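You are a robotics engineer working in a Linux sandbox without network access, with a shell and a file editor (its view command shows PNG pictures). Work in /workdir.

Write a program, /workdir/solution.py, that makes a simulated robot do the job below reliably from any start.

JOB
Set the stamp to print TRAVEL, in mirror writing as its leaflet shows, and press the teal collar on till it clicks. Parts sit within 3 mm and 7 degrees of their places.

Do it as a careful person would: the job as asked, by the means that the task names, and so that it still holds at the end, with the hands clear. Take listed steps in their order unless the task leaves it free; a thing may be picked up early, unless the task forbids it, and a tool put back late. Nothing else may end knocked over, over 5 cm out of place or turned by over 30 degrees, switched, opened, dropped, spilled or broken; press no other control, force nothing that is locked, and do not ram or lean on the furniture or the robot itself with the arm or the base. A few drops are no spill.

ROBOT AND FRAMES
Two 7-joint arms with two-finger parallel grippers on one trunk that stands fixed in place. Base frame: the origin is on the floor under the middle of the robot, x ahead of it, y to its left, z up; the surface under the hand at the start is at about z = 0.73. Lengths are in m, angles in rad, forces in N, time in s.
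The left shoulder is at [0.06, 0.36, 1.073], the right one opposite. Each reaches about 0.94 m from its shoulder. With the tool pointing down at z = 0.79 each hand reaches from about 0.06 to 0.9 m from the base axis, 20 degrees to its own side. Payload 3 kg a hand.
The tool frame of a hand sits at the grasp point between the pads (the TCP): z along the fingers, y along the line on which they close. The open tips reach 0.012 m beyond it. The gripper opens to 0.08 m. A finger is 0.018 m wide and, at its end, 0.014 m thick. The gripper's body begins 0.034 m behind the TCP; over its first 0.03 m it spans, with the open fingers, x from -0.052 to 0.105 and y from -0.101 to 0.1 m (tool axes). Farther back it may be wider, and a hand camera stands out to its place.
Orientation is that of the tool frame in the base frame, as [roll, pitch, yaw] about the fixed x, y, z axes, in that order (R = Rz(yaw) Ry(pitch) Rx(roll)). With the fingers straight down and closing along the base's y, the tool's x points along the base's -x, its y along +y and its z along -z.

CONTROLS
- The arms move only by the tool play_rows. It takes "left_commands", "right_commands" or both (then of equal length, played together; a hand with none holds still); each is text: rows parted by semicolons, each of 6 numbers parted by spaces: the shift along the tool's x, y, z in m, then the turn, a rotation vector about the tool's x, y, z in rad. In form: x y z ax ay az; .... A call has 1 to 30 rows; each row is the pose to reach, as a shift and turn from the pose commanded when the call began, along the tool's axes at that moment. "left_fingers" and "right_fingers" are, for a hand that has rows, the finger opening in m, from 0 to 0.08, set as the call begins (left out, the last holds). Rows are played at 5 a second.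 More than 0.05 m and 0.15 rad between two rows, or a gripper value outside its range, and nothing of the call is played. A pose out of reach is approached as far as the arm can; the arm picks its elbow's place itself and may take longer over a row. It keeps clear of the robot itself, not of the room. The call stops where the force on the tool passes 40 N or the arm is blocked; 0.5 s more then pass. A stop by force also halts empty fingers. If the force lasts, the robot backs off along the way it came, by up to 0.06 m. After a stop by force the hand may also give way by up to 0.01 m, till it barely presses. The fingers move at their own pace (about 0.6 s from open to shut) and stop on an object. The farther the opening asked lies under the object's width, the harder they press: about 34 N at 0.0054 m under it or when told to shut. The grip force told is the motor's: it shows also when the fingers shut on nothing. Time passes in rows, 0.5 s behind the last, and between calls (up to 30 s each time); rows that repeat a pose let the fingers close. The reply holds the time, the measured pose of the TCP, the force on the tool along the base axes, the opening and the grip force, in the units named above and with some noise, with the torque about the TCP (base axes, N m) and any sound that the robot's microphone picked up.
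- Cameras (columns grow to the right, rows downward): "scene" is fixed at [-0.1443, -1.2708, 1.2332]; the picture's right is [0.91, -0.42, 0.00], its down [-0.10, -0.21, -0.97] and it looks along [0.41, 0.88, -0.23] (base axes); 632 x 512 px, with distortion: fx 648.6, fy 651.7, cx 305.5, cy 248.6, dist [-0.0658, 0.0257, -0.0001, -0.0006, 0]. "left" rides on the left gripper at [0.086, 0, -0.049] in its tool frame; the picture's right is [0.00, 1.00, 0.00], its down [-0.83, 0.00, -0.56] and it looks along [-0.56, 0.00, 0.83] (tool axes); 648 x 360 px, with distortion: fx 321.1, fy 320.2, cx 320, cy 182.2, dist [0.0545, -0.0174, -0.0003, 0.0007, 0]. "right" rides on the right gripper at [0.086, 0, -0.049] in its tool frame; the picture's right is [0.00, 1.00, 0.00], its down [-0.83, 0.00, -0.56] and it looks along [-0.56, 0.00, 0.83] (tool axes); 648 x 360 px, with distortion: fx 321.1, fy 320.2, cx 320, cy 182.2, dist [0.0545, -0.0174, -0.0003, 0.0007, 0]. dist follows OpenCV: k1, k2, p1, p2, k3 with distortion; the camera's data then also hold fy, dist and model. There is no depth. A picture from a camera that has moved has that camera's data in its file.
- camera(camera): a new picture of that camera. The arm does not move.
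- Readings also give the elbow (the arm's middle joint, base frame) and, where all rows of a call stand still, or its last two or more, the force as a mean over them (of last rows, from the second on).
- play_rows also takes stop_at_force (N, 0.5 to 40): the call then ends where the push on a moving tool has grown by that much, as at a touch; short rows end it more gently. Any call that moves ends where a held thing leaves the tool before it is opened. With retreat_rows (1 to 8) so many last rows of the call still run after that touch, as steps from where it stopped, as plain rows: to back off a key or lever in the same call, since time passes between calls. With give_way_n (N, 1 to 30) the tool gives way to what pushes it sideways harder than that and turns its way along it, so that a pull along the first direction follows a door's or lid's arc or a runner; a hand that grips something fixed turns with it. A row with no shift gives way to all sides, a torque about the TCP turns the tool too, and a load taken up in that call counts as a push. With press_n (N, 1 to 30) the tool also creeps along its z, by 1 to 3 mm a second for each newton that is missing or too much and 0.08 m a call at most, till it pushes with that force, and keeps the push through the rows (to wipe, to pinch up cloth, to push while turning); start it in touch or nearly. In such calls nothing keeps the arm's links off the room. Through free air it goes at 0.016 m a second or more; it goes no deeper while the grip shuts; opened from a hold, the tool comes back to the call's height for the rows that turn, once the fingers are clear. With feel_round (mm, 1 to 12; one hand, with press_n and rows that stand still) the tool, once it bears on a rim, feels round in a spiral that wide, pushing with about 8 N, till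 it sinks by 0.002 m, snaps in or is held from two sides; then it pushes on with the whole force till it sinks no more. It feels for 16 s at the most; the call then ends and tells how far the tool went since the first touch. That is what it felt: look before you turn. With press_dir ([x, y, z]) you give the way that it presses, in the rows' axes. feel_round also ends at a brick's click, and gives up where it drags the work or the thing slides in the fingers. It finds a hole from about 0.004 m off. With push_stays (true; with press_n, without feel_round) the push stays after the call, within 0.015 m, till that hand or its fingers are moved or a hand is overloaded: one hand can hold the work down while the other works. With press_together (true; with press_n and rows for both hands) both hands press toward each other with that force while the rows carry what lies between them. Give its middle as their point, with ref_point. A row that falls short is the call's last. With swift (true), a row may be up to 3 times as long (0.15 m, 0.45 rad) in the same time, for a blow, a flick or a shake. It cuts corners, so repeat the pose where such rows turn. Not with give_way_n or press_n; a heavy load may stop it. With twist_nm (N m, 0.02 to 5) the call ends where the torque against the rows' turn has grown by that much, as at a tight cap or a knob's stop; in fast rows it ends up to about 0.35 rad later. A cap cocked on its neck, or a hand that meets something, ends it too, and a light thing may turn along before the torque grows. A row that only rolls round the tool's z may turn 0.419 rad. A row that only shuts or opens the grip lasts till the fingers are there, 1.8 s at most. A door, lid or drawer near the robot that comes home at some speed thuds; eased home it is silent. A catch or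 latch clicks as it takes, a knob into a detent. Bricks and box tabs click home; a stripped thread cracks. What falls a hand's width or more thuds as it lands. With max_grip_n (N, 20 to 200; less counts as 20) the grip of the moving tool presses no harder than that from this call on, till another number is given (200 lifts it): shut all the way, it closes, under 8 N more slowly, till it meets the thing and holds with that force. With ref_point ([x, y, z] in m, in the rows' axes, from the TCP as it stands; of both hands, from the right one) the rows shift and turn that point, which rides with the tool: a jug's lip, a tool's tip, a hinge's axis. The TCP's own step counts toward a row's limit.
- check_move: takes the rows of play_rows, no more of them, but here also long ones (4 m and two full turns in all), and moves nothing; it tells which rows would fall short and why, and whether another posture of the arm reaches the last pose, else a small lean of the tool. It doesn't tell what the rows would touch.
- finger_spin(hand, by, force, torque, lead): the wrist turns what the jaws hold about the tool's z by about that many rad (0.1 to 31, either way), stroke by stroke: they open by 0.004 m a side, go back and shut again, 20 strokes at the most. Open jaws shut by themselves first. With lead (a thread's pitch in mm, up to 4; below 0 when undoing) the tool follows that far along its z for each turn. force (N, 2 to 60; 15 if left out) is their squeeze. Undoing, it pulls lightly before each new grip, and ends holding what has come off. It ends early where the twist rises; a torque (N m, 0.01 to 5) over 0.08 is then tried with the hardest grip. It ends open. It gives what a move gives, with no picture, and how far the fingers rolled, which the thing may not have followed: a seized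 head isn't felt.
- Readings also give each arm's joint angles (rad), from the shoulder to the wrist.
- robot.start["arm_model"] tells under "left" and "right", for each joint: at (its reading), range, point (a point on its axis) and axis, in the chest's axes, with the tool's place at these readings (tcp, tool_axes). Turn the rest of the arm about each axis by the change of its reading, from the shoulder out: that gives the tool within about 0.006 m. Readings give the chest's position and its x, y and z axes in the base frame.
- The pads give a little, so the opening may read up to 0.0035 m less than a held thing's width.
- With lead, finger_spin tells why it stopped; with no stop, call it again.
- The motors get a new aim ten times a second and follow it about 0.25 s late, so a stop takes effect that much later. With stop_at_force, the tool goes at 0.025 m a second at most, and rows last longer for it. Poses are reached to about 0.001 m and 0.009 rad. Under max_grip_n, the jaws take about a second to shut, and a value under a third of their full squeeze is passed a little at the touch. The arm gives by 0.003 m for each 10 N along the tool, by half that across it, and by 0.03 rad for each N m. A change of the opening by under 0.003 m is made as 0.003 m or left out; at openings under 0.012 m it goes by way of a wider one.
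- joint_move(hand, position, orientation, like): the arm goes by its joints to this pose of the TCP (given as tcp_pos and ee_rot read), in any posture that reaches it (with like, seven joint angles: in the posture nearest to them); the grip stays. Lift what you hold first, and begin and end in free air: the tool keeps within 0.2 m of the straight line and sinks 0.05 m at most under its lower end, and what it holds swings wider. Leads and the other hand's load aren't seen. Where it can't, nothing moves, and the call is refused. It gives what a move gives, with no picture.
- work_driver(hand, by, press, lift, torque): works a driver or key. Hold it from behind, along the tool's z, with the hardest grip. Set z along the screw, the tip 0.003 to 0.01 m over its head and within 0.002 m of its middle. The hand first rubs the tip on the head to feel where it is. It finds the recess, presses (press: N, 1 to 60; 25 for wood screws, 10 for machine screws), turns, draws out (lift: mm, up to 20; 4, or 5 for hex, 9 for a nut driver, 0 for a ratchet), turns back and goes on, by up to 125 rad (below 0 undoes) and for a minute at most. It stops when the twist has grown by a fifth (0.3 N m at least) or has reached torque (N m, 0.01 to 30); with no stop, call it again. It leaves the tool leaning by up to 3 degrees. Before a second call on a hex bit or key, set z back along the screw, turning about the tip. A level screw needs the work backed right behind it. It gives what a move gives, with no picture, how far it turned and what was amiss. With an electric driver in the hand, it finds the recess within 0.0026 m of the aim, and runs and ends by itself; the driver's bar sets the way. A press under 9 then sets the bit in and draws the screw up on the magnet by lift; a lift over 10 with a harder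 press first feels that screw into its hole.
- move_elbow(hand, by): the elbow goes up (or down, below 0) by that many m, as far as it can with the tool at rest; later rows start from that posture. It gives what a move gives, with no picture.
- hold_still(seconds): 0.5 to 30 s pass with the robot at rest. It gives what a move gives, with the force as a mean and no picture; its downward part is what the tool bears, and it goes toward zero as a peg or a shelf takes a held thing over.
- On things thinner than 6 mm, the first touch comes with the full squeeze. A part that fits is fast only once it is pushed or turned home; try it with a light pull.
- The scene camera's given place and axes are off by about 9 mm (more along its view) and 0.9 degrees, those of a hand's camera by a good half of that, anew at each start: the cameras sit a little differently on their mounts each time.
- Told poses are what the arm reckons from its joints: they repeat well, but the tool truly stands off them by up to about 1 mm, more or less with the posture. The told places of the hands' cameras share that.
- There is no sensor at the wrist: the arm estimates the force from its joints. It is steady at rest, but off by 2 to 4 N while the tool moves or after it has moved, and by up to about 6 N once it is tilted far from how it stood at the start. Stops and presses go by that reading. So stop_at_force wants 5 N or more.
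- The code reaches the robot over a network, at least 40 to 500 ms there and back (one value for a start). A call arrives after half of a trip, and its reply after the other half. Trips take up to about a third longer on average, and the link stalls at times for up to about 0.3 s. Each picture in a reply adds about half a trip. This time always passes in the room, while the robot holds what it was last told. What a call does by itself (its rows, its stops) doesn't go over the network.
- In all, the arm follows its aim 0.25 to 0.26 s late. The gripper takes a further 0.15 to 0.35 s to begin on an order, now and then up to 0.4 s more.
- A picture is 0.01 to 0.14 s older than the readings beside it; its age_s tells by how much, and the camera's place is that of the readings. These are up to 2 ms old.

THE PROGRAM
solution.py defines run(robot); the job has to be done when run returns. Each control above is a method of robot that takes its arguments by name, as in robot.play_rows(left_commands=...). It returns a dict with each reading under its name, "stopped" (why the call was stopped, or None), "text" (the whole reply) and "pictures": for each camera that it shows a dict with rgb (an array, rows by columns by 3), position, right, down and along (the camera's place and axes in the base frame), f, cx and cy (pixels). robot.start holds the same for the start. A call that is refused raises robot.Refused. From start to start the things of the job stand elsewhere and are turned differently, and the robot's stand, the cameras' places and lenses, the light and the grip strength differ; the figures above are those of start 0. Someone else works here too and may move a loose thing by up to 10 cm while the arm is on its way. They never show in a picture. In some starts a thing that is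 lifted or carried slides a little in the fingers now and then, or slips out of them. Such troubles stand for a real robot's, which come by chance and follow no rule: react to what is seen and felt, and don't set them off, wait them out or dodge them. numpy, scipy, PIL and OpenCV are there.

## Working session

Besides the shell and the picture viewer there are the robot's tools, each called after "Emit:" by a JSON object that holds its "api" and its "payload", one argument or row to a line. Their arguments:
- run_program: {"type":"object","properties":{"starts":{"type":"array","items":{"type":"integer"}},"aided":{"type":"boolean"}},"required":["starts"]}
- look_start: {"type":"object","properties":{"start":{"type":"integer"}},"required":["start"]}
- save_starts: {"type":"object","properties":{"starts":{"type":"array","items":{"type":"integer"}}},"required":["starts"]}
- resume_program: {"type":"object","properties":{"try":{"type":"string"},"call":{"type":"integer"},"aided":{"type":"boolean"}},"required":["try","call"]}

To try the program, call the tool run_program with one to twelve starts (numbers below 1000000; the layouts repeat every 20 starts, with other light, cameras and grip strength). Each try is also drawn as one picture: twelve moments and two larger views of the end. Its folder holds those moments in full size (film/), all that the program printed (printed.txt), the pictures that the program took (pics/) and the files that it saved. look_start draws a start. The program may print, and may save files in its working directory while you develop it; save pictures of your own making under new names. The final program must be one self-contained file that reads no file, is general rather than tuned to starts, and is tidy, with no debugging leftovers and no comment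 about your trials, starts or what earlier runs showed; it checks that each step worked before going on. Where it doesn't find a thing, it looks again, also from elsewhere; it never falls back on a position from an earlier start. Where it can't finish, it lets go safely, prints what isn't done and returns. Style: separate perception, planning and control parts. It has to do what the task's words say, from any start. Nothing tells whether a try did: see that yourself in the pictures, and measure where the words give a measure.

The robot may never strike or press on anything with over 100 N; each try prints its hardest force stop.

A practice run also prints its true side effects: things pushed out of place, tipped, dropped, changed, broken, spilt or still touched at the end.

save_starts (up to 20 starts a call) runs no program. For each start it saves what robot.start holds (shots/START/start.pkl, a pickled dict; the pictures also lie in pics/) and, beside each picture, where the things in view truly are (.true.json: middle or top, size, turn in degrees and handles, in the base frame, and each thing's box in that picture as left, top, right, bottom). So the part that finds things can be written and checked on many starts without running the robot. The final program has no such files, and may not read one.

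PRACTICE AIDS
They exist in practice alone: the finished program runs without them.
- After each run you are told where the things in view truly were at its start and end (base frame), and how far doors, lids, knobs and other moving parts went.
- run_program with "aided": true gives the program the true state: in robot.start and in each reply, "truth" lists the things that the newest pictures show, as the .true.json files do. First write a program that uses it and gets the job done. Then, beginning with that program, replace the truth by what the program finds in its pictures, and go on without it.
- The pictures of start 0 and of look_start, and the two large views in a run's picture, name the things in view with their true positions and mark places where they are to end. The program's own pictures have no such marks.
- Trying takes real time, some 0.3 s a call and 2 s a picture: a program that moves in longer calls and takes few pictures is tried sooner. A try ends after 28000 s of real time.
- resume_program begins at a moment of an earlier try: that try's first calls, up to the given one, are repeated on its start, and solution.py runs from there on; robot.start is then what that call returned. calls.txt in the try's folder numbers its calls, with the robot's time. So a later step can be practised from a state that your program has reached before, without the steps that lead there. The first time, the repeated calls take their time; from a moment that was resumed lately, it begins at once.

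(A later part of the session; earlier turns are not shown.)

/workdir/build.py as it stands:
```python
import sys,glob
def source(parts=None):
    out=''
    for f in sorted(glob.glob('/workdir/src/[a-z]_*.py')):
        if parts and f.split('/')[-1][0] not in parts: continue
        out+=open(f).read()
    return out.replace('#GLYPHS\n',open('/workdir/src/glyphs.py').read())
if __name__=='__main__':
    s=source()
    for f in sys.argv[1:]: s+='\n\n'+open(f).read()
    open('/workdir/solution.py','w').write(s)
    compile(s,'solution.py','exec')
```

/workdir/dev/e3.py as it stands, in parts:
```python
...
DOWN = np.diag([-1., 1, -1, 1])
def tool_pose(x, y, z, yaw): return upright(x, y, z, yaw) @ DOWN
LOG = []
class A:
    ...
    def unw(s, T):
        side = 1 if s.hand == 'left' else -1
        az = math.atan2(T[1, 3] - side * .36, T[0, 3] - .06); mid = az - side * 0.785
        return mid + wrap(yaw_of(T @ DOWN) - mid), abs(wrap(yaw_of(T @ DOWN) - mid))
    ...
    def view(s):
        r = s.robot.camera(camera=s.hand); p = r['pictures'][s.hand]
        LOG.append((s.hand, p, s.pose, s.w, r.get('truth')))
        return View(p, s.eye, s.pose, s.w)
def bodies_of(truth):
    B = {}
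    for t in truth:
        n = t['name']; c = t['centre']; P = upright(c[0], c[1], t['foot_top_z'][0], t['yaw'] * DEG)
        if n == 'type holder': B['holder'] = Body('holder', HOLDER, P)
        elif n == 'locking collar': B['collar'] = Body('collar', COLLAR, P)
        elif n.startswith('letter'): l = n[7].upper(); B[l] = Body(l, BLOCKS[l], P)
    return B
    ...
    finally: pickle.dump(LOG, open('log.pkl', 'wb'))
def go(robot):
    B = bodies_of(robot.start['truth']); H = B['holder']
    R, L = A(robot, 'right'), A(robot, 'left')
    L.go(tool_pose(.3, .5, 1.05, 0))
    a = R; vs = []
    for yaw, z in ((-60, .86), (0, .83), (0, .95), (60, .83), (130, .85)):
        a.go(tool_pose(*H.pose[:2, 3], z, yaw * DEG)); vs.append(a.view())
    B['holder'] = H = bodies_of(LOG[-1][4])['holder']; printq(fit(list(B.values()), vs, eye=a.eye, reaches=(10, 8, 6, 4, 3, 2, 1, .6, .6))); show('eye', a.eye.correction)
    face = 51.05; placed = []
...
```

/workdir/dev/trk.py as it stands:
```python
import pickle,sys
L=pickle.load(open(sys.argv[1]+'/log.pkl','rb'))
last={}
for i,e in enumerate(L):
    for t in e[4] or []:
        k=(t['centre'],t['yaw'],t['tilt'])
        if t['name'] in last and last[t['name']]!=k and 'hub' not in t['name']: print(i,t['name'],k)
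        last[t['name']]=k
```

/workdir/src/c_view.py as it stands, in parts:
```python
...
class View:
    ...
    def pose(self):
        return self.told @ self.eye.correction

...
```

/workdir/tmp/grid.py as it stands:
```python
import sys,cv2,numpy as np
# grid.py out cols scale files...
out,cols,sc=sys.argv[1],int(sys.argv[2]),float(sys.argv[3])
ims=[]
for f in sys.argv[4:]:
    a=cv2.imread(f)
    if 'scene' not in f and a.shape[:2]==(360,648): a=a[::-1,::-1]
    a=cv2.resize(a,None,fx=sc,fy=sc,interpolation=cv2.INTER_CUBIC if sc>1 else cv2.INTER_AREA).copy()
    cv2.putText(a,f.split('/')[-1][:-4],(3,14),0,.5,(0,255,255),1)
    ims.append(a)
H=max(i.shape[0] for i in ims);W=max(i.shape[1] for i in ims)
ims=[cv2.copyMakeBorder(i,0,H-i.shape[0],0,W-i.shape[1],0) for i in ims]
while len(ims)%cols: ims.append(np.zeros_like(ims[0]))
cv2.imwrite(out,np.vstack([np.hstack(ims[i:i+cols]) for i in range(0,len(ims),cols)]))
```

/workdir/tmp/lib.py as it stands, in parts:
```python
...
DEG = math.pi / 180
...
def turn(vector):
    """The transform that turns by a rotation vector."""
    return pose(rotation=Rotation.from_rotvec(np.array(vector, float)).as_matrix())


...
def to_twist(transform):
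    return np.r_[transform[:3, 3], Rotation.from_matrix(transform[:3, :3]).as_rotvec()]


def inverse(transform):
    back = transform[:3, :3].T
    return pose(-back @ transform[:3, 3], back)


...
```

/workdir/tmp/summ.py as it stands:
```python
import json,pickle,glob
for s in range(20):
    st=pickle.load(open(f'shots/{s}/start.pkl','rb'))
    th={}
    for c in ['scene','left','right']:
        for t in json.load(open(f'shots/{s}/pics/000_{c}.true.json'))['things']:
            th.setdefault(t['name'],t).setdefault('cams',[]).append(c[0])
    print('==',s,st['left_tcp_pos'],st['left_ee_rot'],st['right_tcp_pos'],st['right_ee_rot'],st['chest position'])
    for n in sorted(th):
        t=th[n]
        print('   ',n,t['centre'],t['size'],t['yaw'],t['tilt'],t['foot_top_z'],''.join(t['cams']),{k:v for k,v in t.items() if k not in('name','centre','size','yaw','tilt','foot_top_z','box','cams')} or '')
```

View /workdir/tmp/a.png

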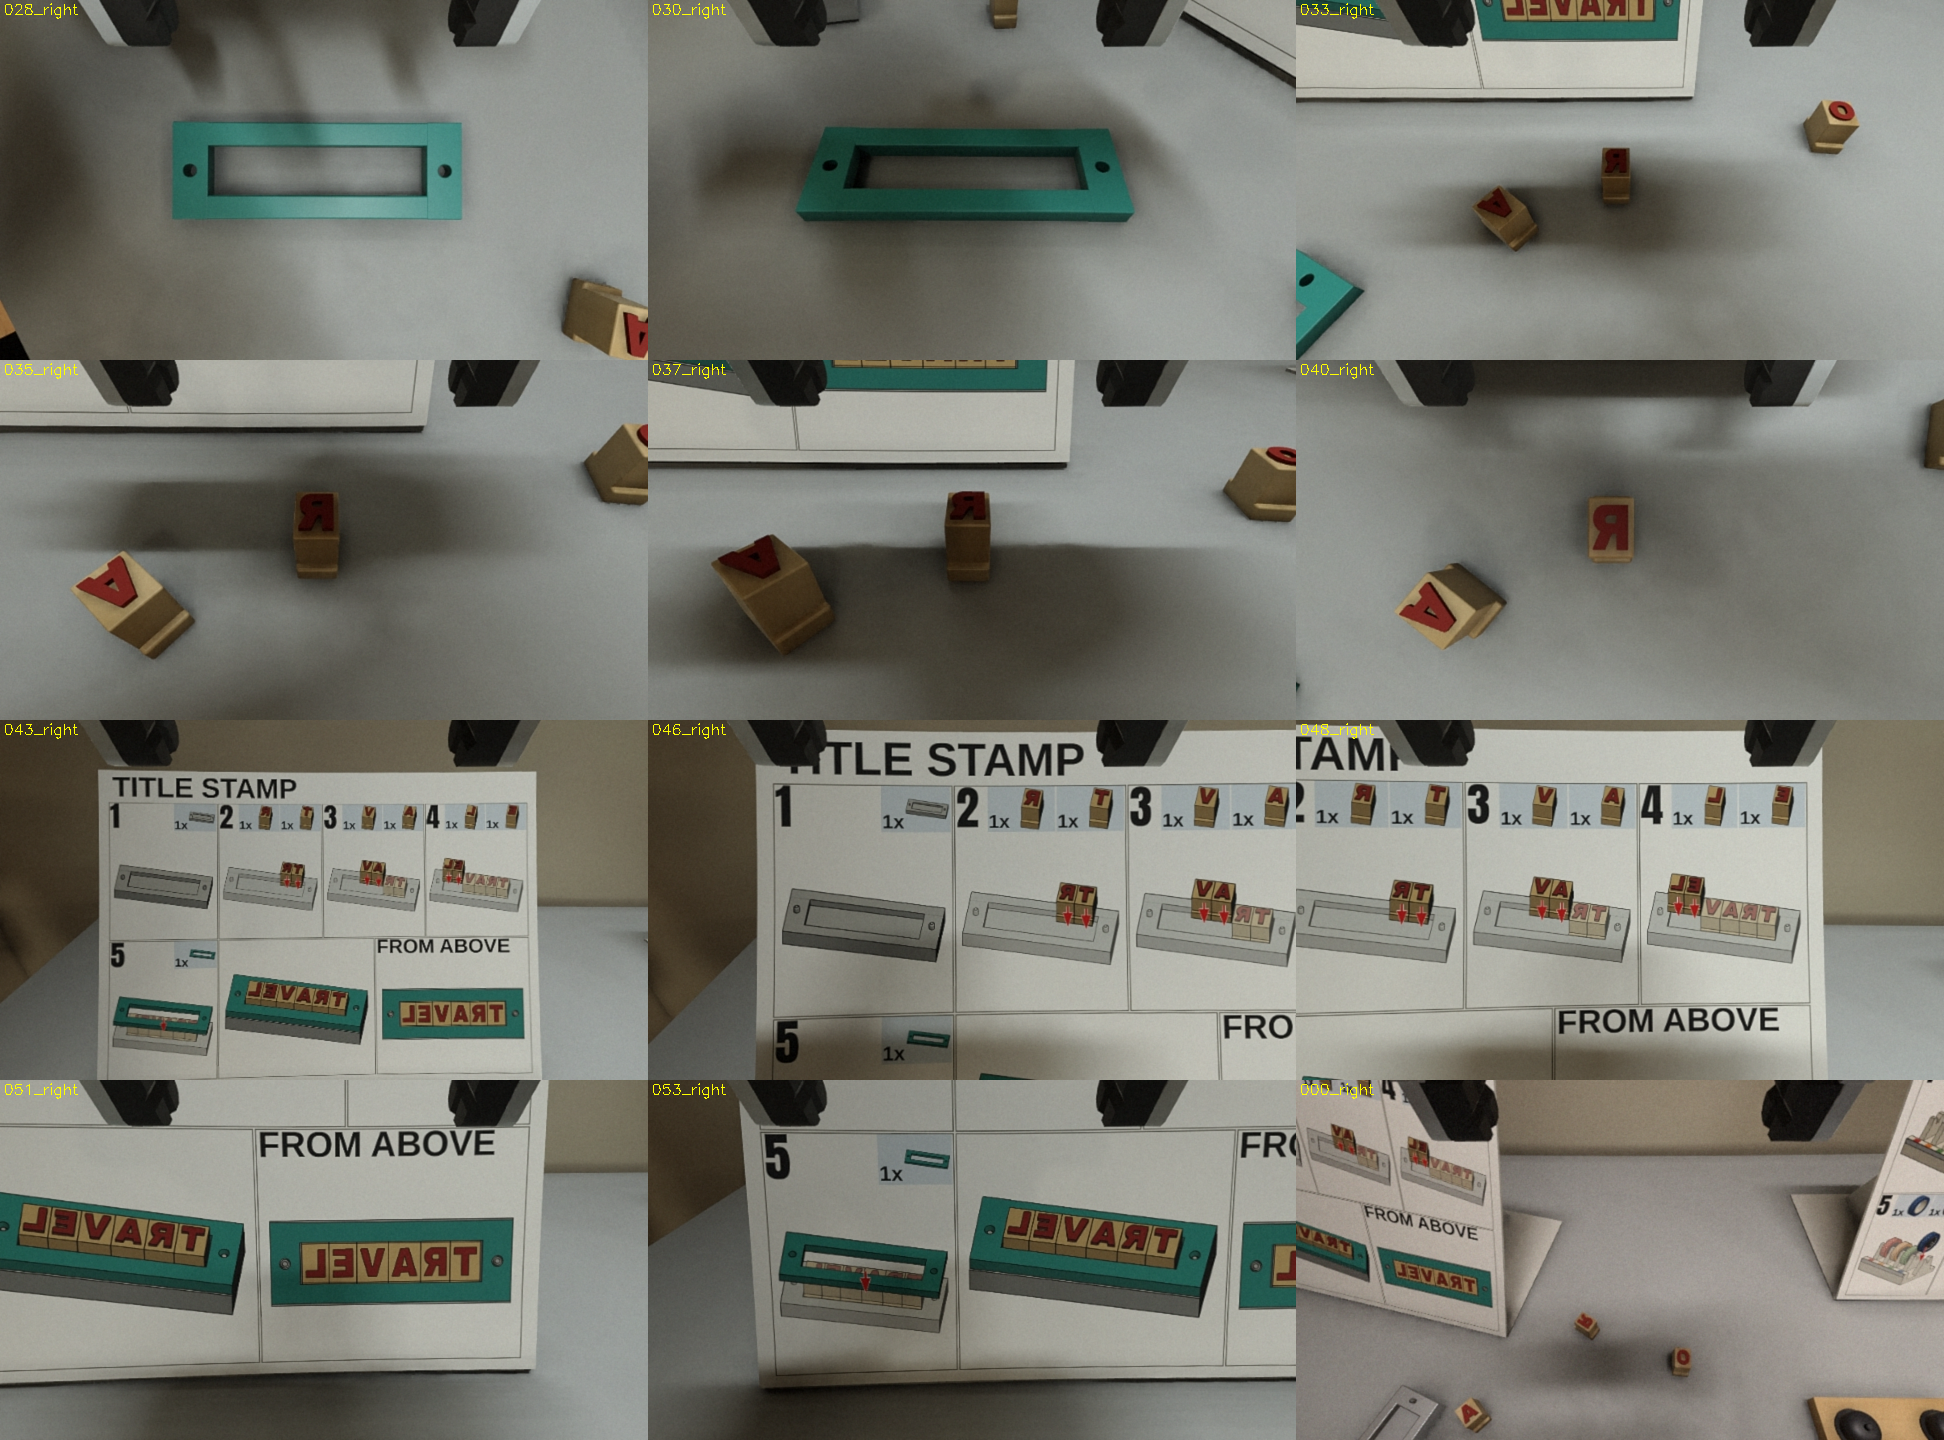

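```bash
cd /workdir && python3 dev/trk.py runs/004_start15 | head -20; rm -f tmp/ba.pkl tmp/m?.png; df -h . | tail -1
cat > dev/e4.py <<'EOF'
exec(open('/dev/null').read()) if False else None
EOF
python3 - <<'EOF'
s=open('/workdir/dev/e3.py').read()
head=s[:s.index('def go(robot):')]
body='''
SURVEY = ((0.40, 0.30, 0), (0.42, 0.16, 65), (0.40, 0.08, 0), (0.42, 0.25, -80), (0.47, 0.20, -150))
def go(robot):
    B = bodies_of(robot.start['truth'])
    arms = [A(robot, 'left'), A(robot, 'right')]
    park = lambda a: a.go(tool_pose(.32, (.5 if a.hand == 'left' else -.5), 1.05, 0))
    park(arms[1])
    for a, side in zip(arms, (1, -1)):
        a.go(tool_pose(.42, a.aim[1, 3], a.aim[2, 3], 0))
        for x, y, yaw in SURVEY:
            a.go(tool_pose(x, side * y, .95, side * yaw * DEG)); a.view()
            print(a.hand, (to_twist(inverse(a.aim) @ a.pose) * 1000).round(1), a.r[a.hand + '_joint angles'])
        if side > 0: park(a)
    park(arms[1])
    for e in LOG: B.update(bodies_of(e[4]))
    H = B['holder']
    a = arms[0 if H.pose[1, 3] > 0 else 1]; side = 1 if a.hand == 'left' else -1
    a.go(tool_pose(.4, H.pose[1, 3], .95, 0))
    for yaw, z in ((40, .84), (-30, .86), (-100, .84), (-170, .86)):
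        a.go(tool_pose(*H.pose[:2, 3], z if H.pose[0, 3] < .53 else z + .05, side * yaw * DEG)); a.view()
    a.go(tool_pose(.4, H.pose[1, 3], .9, 0))
    n = 0
    for l, b in B.items():
        if l != 'holder' and b.pose[0, 3] < .52 and side * b.pose[1, 3] > -.15 and n < 4:
            n += 1
            a.go(min((b.pose @ pose((0, 0, .094)) @ turn((0, 0, f)) @ DOWN for f in (0, math.pi)), key=lambda T: a.unw(T)[1]), fingers=.04); a.view()
    a.go(tool_pose(.4, 0, .85, 0))
    rows = lambda ps: ';'.join(' '.join('%.5f' % v for v in to_twist(inverse(a.aim) @ p)) for p in ps)
    for ps in ([tool_pose(.5, 0, .755, 0), tool_pose(.7, -side * .3, .755, 0)], [tool_pose(.4, side * .3, .755, 0), tool_pose(.27, side * .36, .755, 0)], [tool_pose(.4, 0, .755, side * 1.2), tool_pose(.4, 0, .755, side * 2.0)]):
        r = robot.check_move(**{a.hand + '_commands': rows(ps)}); print(list(r), r['stopped'], r['text'])
'''
open('/workdir/dev/e4.py','w').write(head+body)
EOF
python3 build.py dev/e4.py
```

```text
1 type holder ([0.326, 0.02, 0.743], 178.0, 0)
2 type holder ([0.303, 0.036, 0.743], 178.0, 0)
6 letter t block ([0.367, -0.013, 0.79], 178.0, 0)
7 letter t block ([0.337, -0.012, 0.767], 178.0, 0)
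8 letter t block ([0.336, -0.013, 0.744], -175.0, 0)
10 letter r block ([0.386, -0.015, 0.79], 178.0, 0)
11 letter r block ([0.354, -0.013, 0.766], 177.0, 0)
11 letter t block ([0.336, -0.013, 0.744], -176.0, 0)
12 letter r block ([0.352, -0.012, 0.744], -172.0, 0)
12 letter t block ([0.328, -0.013, 0.744], -178.0, 0)
14 letter a block ([0.402, -0.017, 0.79], 177.0, 0)
15 letter a block ([0.371, -0.013, 0.766], 176.0, 0)
15 letter r block ([0.351, -0.012, 0.744], -173.0, 0)
16 letter a block ([0.38, -0.011, 0.744], -180.0, 0)
16 letter r block ([0.346, -0.012, 0.744], -179.0, 0)
18 letter v block ([0.42, -0.015, 0.791], 178.0, 0)
19 letter v block ([0.392, -0.013, 0.771], 178.0, 3)
19 letter a block ([0.379, -0.011, 0.744], -180.0, 0)
20 letter v block ([0.394, -0.008, 0.744], 177.0, 0)
20 letter a block ([0.373, -0.011, 0.744], -178.0, 0)
/dev/vda        252G  1.6G   80G   2% /
```

Emit:
{"api": "run_program", "payload": {
  "starts": [100,101],
  "aided": true
}}

```text
start 100: the program ran to its end; ended at 80 s after 47 calls; force stops 0; side effects: none; picture: runs/006_start100/film.png
truly, at the start (base frame, m): type holder middle [0.379, 0.302, 0.743], turned 78.0 degrees; letter l block middle [0.513, 0.368, 0.744], turned 157.0 degrees; letter e block middle [0.477, 0.194, 0.744], turned -22.0 degrees; letter v block middle [0.372, -0.118, 0.744], turned 53.0 degrees; letter a block middle [0.482, -0.035, 0.744], turned 141.0 degrees; letter r block middle [0.512, -0.096, 0.744], turned -90.0 degrees; letter t block middle [0.505, 0.261, 0.744], turned -155.0 degrees; locking collar middle [0.396, 0.084, 0.734], turned -27.0 degrees; stamp leaflet middle [0.683, 0.057, 0.863], turned -89.0 degrees; letter s block middle [0.502, 0.315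, 0.744], turned -85.0 degrees; letter o block middle [0.552, -0.24, 0.744], turned -96.0 degrees
truly, at the end (base frame, m): letter v block middle [0.372, -0.118, 0.744], turned 53.0 degrees; letter a block middle [0.482, -0.035, 0.744], turned 141.0 degrees; letter r block middle [0.512, -0.096, 0.744], turned -90.0 degrees; locking collar middle [0.396, 0.084, 0.734], turned -27.0 degrees; stamp leaflet middle [0.683, 0.057, 0.863], turned -89.0 degrees; letter o block middle [0.552, -0.24, 0.744], turned -96.0 degrees; tape hub middle [0.4, -0.487, 0.757], turned -90.0 degrees; tape hub middle [0.4, -0.403, 0.757], turned -90.0 degrees; tape hub middle [0.484, -0.487, 0.757], turned -90.0 degrees; hub block middle [0.442, -0.445, 0.739], turned -90.0 degrees; tape hub middle [0.484, -0.403, 0.757], turned -90.0 degrees
left [ 0.1 -0.3  0.6 -3.6  0.  -3.6] [-0.099, -0.442, 0.312, 2.855, 0.195, 0.719, 0.038]
left [ 0.1 -0.2  0.2 -3.6 -4.  -0.1] [-0.216, -0.278, 0.752, 2.648, 0.283, 0.723, 1.436]
left [ 0.  -0.5 -0.1 -1.6 -2.   3.6] [-0.009, -0.166, 0.71, 2.564, 0.162, 0.71, 0.567]
left [-0.4  0.4  0.  -3.6 -5.   7.3] [0.061, -0.33, 0.253, 2.766, 0.131, 0.696, -1.204]
left [-0.4  0.5  0.1  3.6  4.   3.6] [0.225, -0.129, 0.152, 2.567, 0.023, 0.702, -2.264]
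right [ 0.3 -0.3  0.   3.6  0.   0.4] [0.384, -0.436, -0.234, 2.855, -0.155, 0.717, 0.29]
right [-0.1 -0.5  0.4  3.6  0.   3.1] [0.36, -0.213, 0.154, 2.658, 0.051, 0.696, 1.609]
right [ 0.2  0.1 -0.1  1.6 -0.  -2.6] [0.531, -0.129, 0.161, 2.567, 0.03, 0.703, 0.667]
right [ 0.2  0.4 -0.3  3.6 -6.  -1.3] [0.555, -0.335, -0.279, 2.768, -0.138, 0.696, -1.002]
right [-0.5  0.2  0.2 -5.6 -2.   0.4] [0.768, -0.138, -0.401, 2.567, -0.086, 0.709, -2.183]
['stopped', 'text', 'left hand would fall short', 'truth', 'pictures'] None left hand would fall short: row 2 (row 2: the arm is stretched; short by 0.124 m and 0.0 rad; no clear posture reaches the last pose from here)
['stopped', 'text', 'every row is in reach', 'truth', 'pictures'] None every row is in reach
['stopped', 'text', 'every row is in reach', 'truth', 'pictures'] None every row is in reach

start 101: the program ran to its end; ended at 73 s after 47 calls; force stops 0; side effects: none; picture: runs/006_start101/film.png
truly, at the start (base frame, m): type holder middle [0.361, 0.008, 0.743], turned 69.0 degrees; letter l block middle [0.414, 0.267, 0.744], turned 97.0 degrees; letter e block middle [0.45, 0.072, 0.744], turned -10.0 degrees; letter v block middle [0.611, 0.001, 0.744], turned -7.0 degrees; letter a block middle [0.279, 0.048, 0.744], turned -107.0 degrees; letter r block middle [0.62, -0.061, 0.744], turned -176.0 degrees; letter t block middle [0.484, 0.148, 0.744], turned 173.0 degrees; locking collar middle [0.365, -0.228, 0.734], turned -154.0 degrees; letter s block middle [0.502, 0.315, 0.744], turned -85.0 degrees; stamp leaflet middle [0.757, -0.032, 0.863], turned -86.0 degrees; letter o block middle [0.552, -0.24, 0.744], turned -96.0 degrees; tape hub middle [0.484, -0.403, 0.757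], turned -90.0 degrees; tape hub middle [0.4, -0.403, 0.757], turned -90.0 degrees
truly, at the end (base frame, m): type holder middle [0.361, 0.008, 0.743], turned 69.0 degrees; letter l block middle [0.414, 0.267, 0.744], turned 97.0 degrees; letter e block middle [0.45, 0.072, 0.744], turned -10.0 degrees; letter v block middle [0.611, 0.001, 0.744], turned -7.0 degrees; letter a block middle [0.279, 0.048, 0.744], turned -107.0 degrees; letter r block middle [0.62, -0.061, 0.744], turned -176.0 degrees; letter t block middle [0.484, 0.148, 0.744], turned 173.0 degrees; locking collar middle [0.365, -0.228, 0.734], turned -154.0 degrees; letter o block middle [0.552, -0.24, 0.744], turned -96.0 degrees; tape hub middle [0.4, -0.487, 0.757], turned -90.0 degrees; tape hub middle [0.4, -0.403, 0.757], turned -90.0 degrees; tape hub middle [0.484, -0.487, 0.757], turned -90.0 degrees; hub block middle [0.442, -0.445, 0.739], turned -90.0 degrees; letter s block middle [0.502, 0.315, 0.744], turned -85.0 degrees; tape hub middle [0.484, -0.403, 0.757], turned -90.0 degrees; stamp leaflet middle [0.757, -0.032, 0.863], turned -86.0 degrees
left [ 0.2 -0.1 -0.7 -1.6 -2.  -0.6] [0.115, -0.429, 0.068, 2.859, 0.042, 0.71, 0.145]
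left [ 0.4  0.   0.  -3.6  5.  -7.1] [0.049, -0.232, 0.475, 2.651, 0.171, 0.709, 1.524]
left [ 0.3 -0.3 -0.3  3.6  0.   4.6] [0.237, -0.145, 0.459, 2.569, 0.103, 0.702, 0.609]
left [-0.5 -0.1  0.   5.6 -2.  -1.7] [0.269, -0.318, 0.03, 2.763, 0.021, 0.7, -1.114]
left [-0.1  0.6  0.1  1.6  0.   4.6] [0.447, -0.127, -0.073, 2.566, -0.016, 0.705, -2.238]
right [-0.7  0.   0.1  3.6  0.   1.6] [0.241, -0.422, -0.073, 2.855, -0.052, 0.709, 0.215]
right [ 0.4 -0.1  0.1  1.6  2.   2.1] [0.199, -0.22, 0.318, 2.656, 0.11, 0.7, 1.564]
right [-0.1 -0.4 -0.4  1.6 -0.  -6.6] [0.377, -0.136, 0.316, 2.567, 0.063, 0.705, 0.635]
right [-0.2 -0.6  0.3 -0.6 -3.  -1.3] [0.38, -0.319, -0.091, 2.766, -0.038, 0.695, -1.075]
right [-0.4 -0.  -0.2 -0.4  0.  -4.6] [0.567, -0.133, -0.197, 2.569, -0.04, 0.703, -2.222]
['stopped', 'text', 'left hand would fall short', 'truth', 'pictures'] None left hand would fall short: row 2 (row 2: the arm is stretched; short by 0.124 m and 0.0 rad; no clear posture reaches the last pose from here)
['stopped', 'text', 'every row is in reach', 'truth', 'pictures'] None every row is in reach
['stopped', 'text', 'every row is in reach', 'truth', 'pictures'] None every row is in reach
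```

```bash
cd /workdir && python3 - <<'EOF'
s=open('dev/e4.py').read()
s=s.replace("            print(a.hand, (to_twist(inverse(a.aim) @ a.pose) * 1000).round(1), a.r[a.hand + '_joint angles'])\n","")
s=s[:s.index("    a.go(tool_pose(.4, 0, .85, 0))")]
open('dev/e4.py','w').write(s)
EOF
python3 build.py dev/e4.py; python3 tmp/summ.py | grep -A14 '== 15' | grep holder; python3 tmp/grid.py tmp/a.png 3 1 $(ls runs/006_start101/pics/*.png | tail -n +4 | head -15)
```

```text
    type holder [0.375, -0.014, 0.743] [0.136, 0.048, 0.027] 178.0 0 [0.73, 0.757] slr 
```

View /workdir/tmp/a.png

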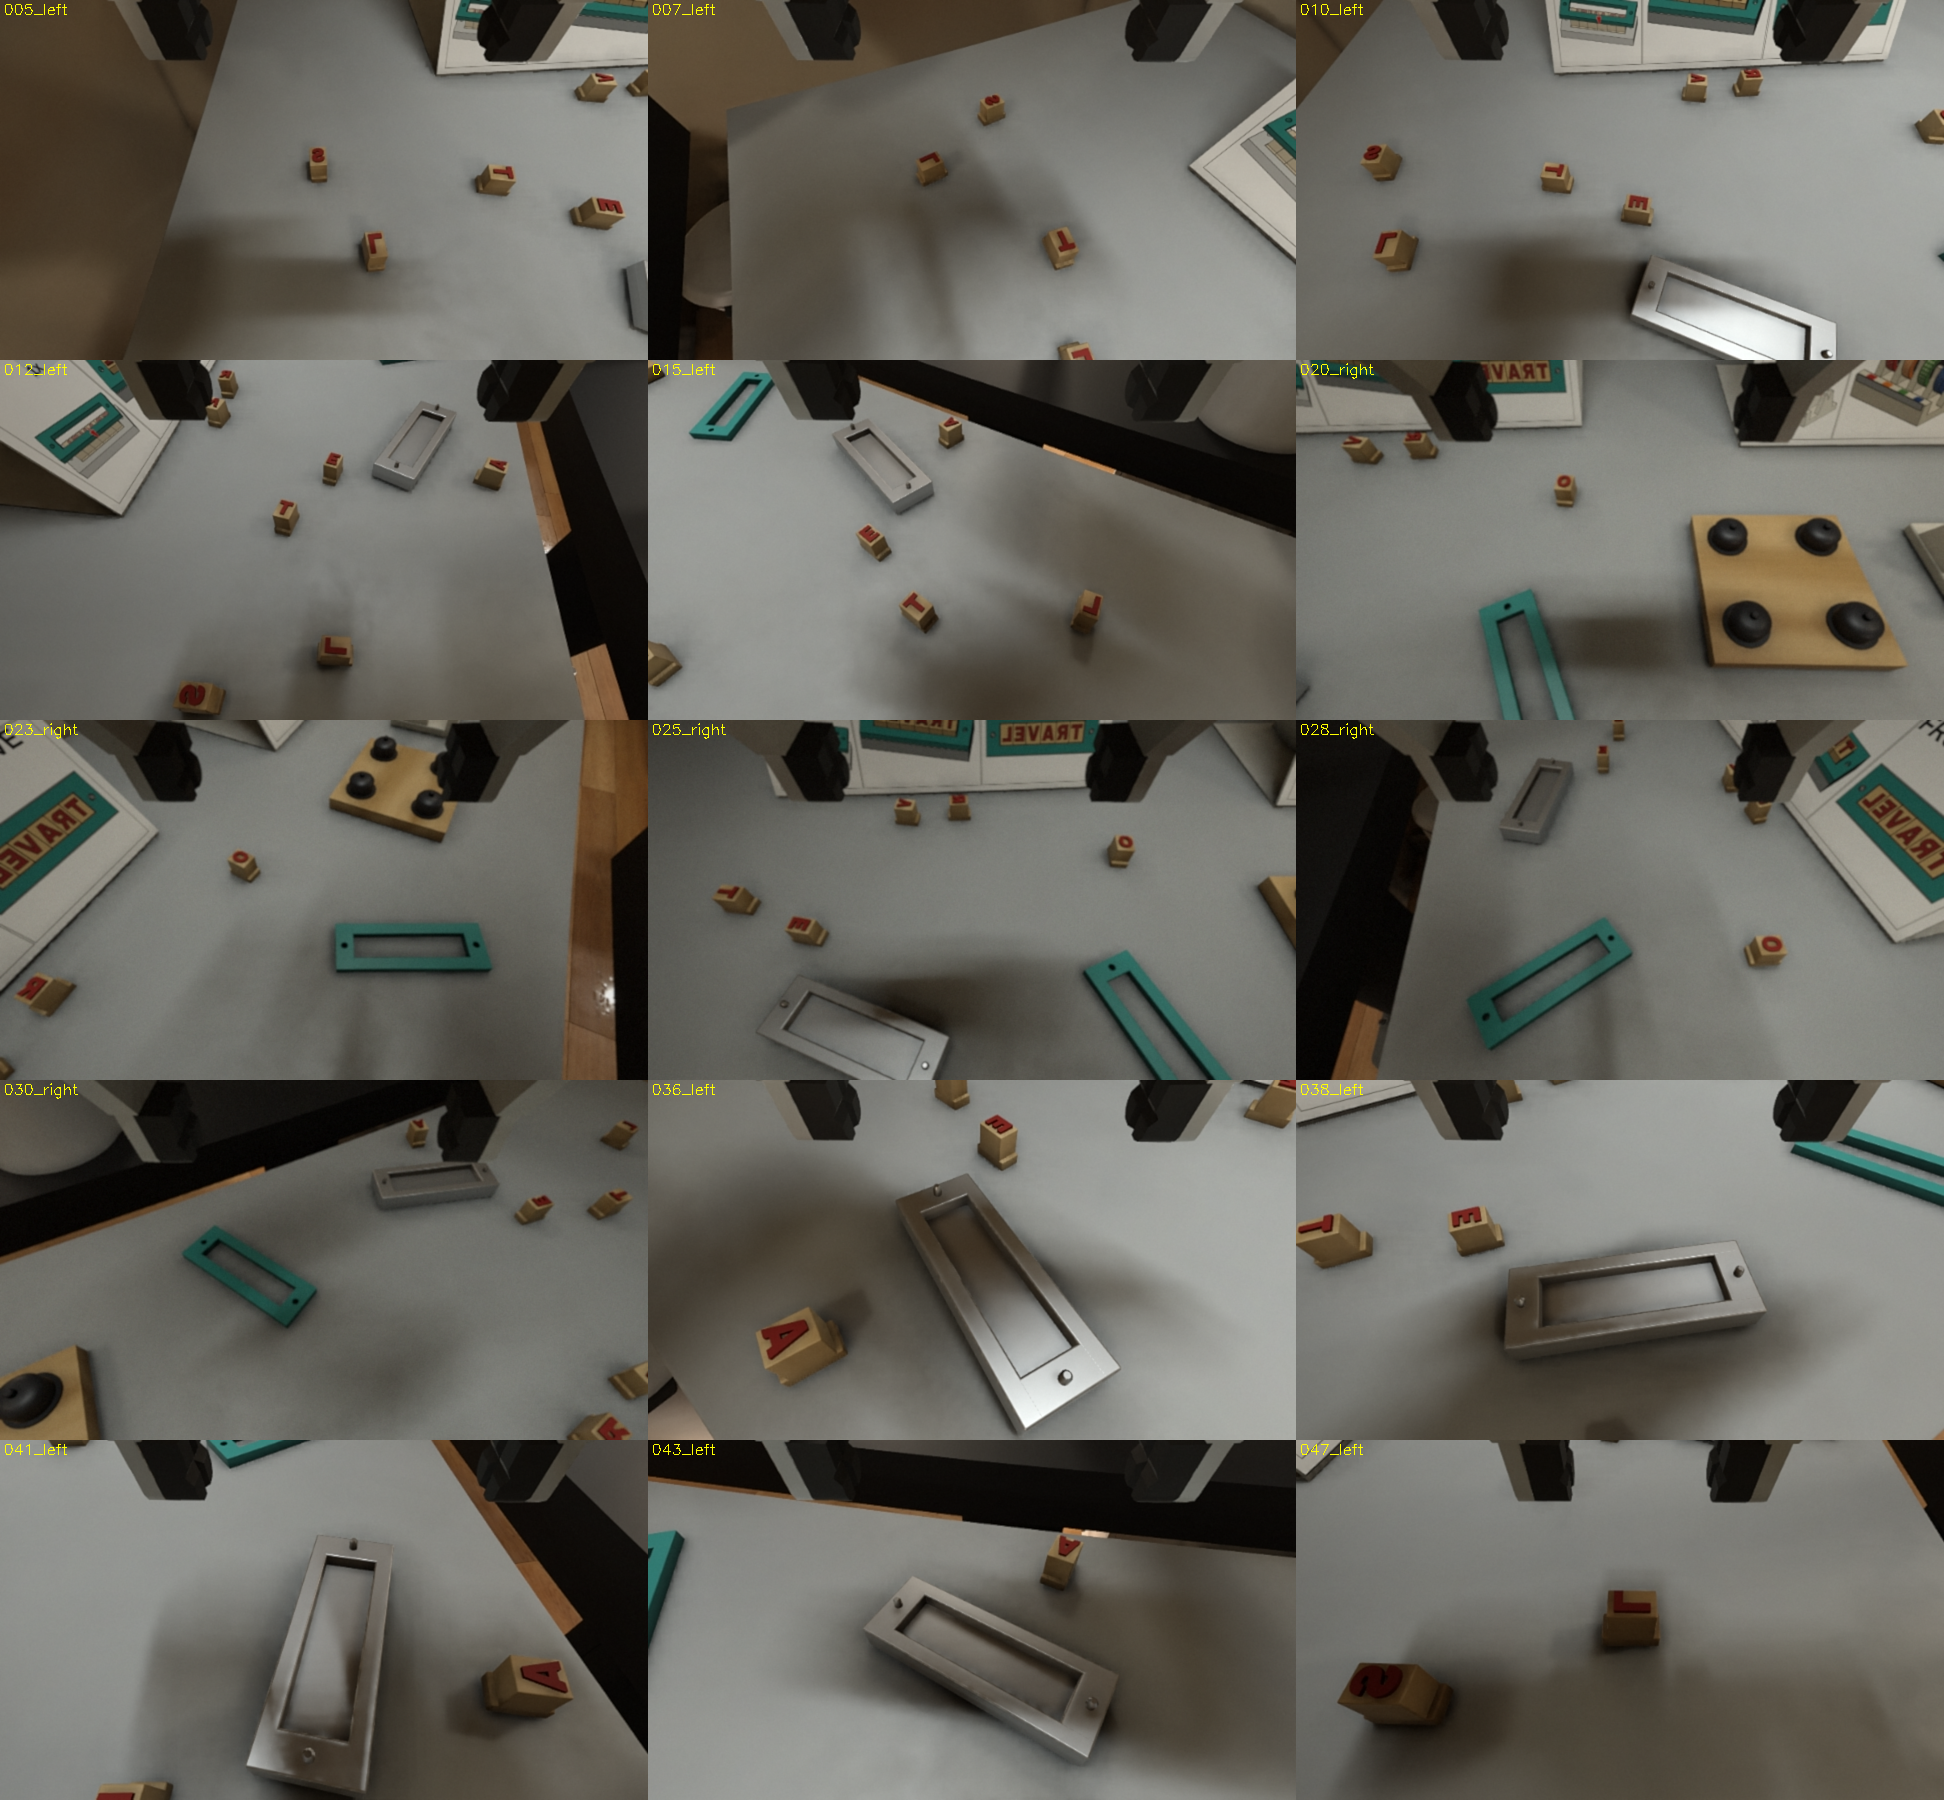

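```bash
cd /workdir && python3 - <<'EOF'
s=open('dev/e4.py').read()
s=s.replace("SURVEY = ((0.40, 0.30, 0), (0.42, 0.16, 65), (0.40, 0.08, 0), (0.42, 0.25, -80), (0.47, 0.20, -150))",
"SURVEY = ((0.48, 0.10, 1.06, 0), (0.46, 0.30, .96, 0), (0.44, 0.16, .95, 60), (0.40, 0.06, .95, 0), (0.44, 0.25, .95, -80), (0.46, 0.16, .95, -150))")
s=s.replace("for x, y, yaw in SURVEY","for x, y, z, yaw in SURVEY").replace("tool_pose(x, side * y, .95,","tool_pose(x, side * y, z,")
open('dev/e4.py','w').write(s)
EOF
python3 build.py dev/e4.py
```

```text
(no output)
```

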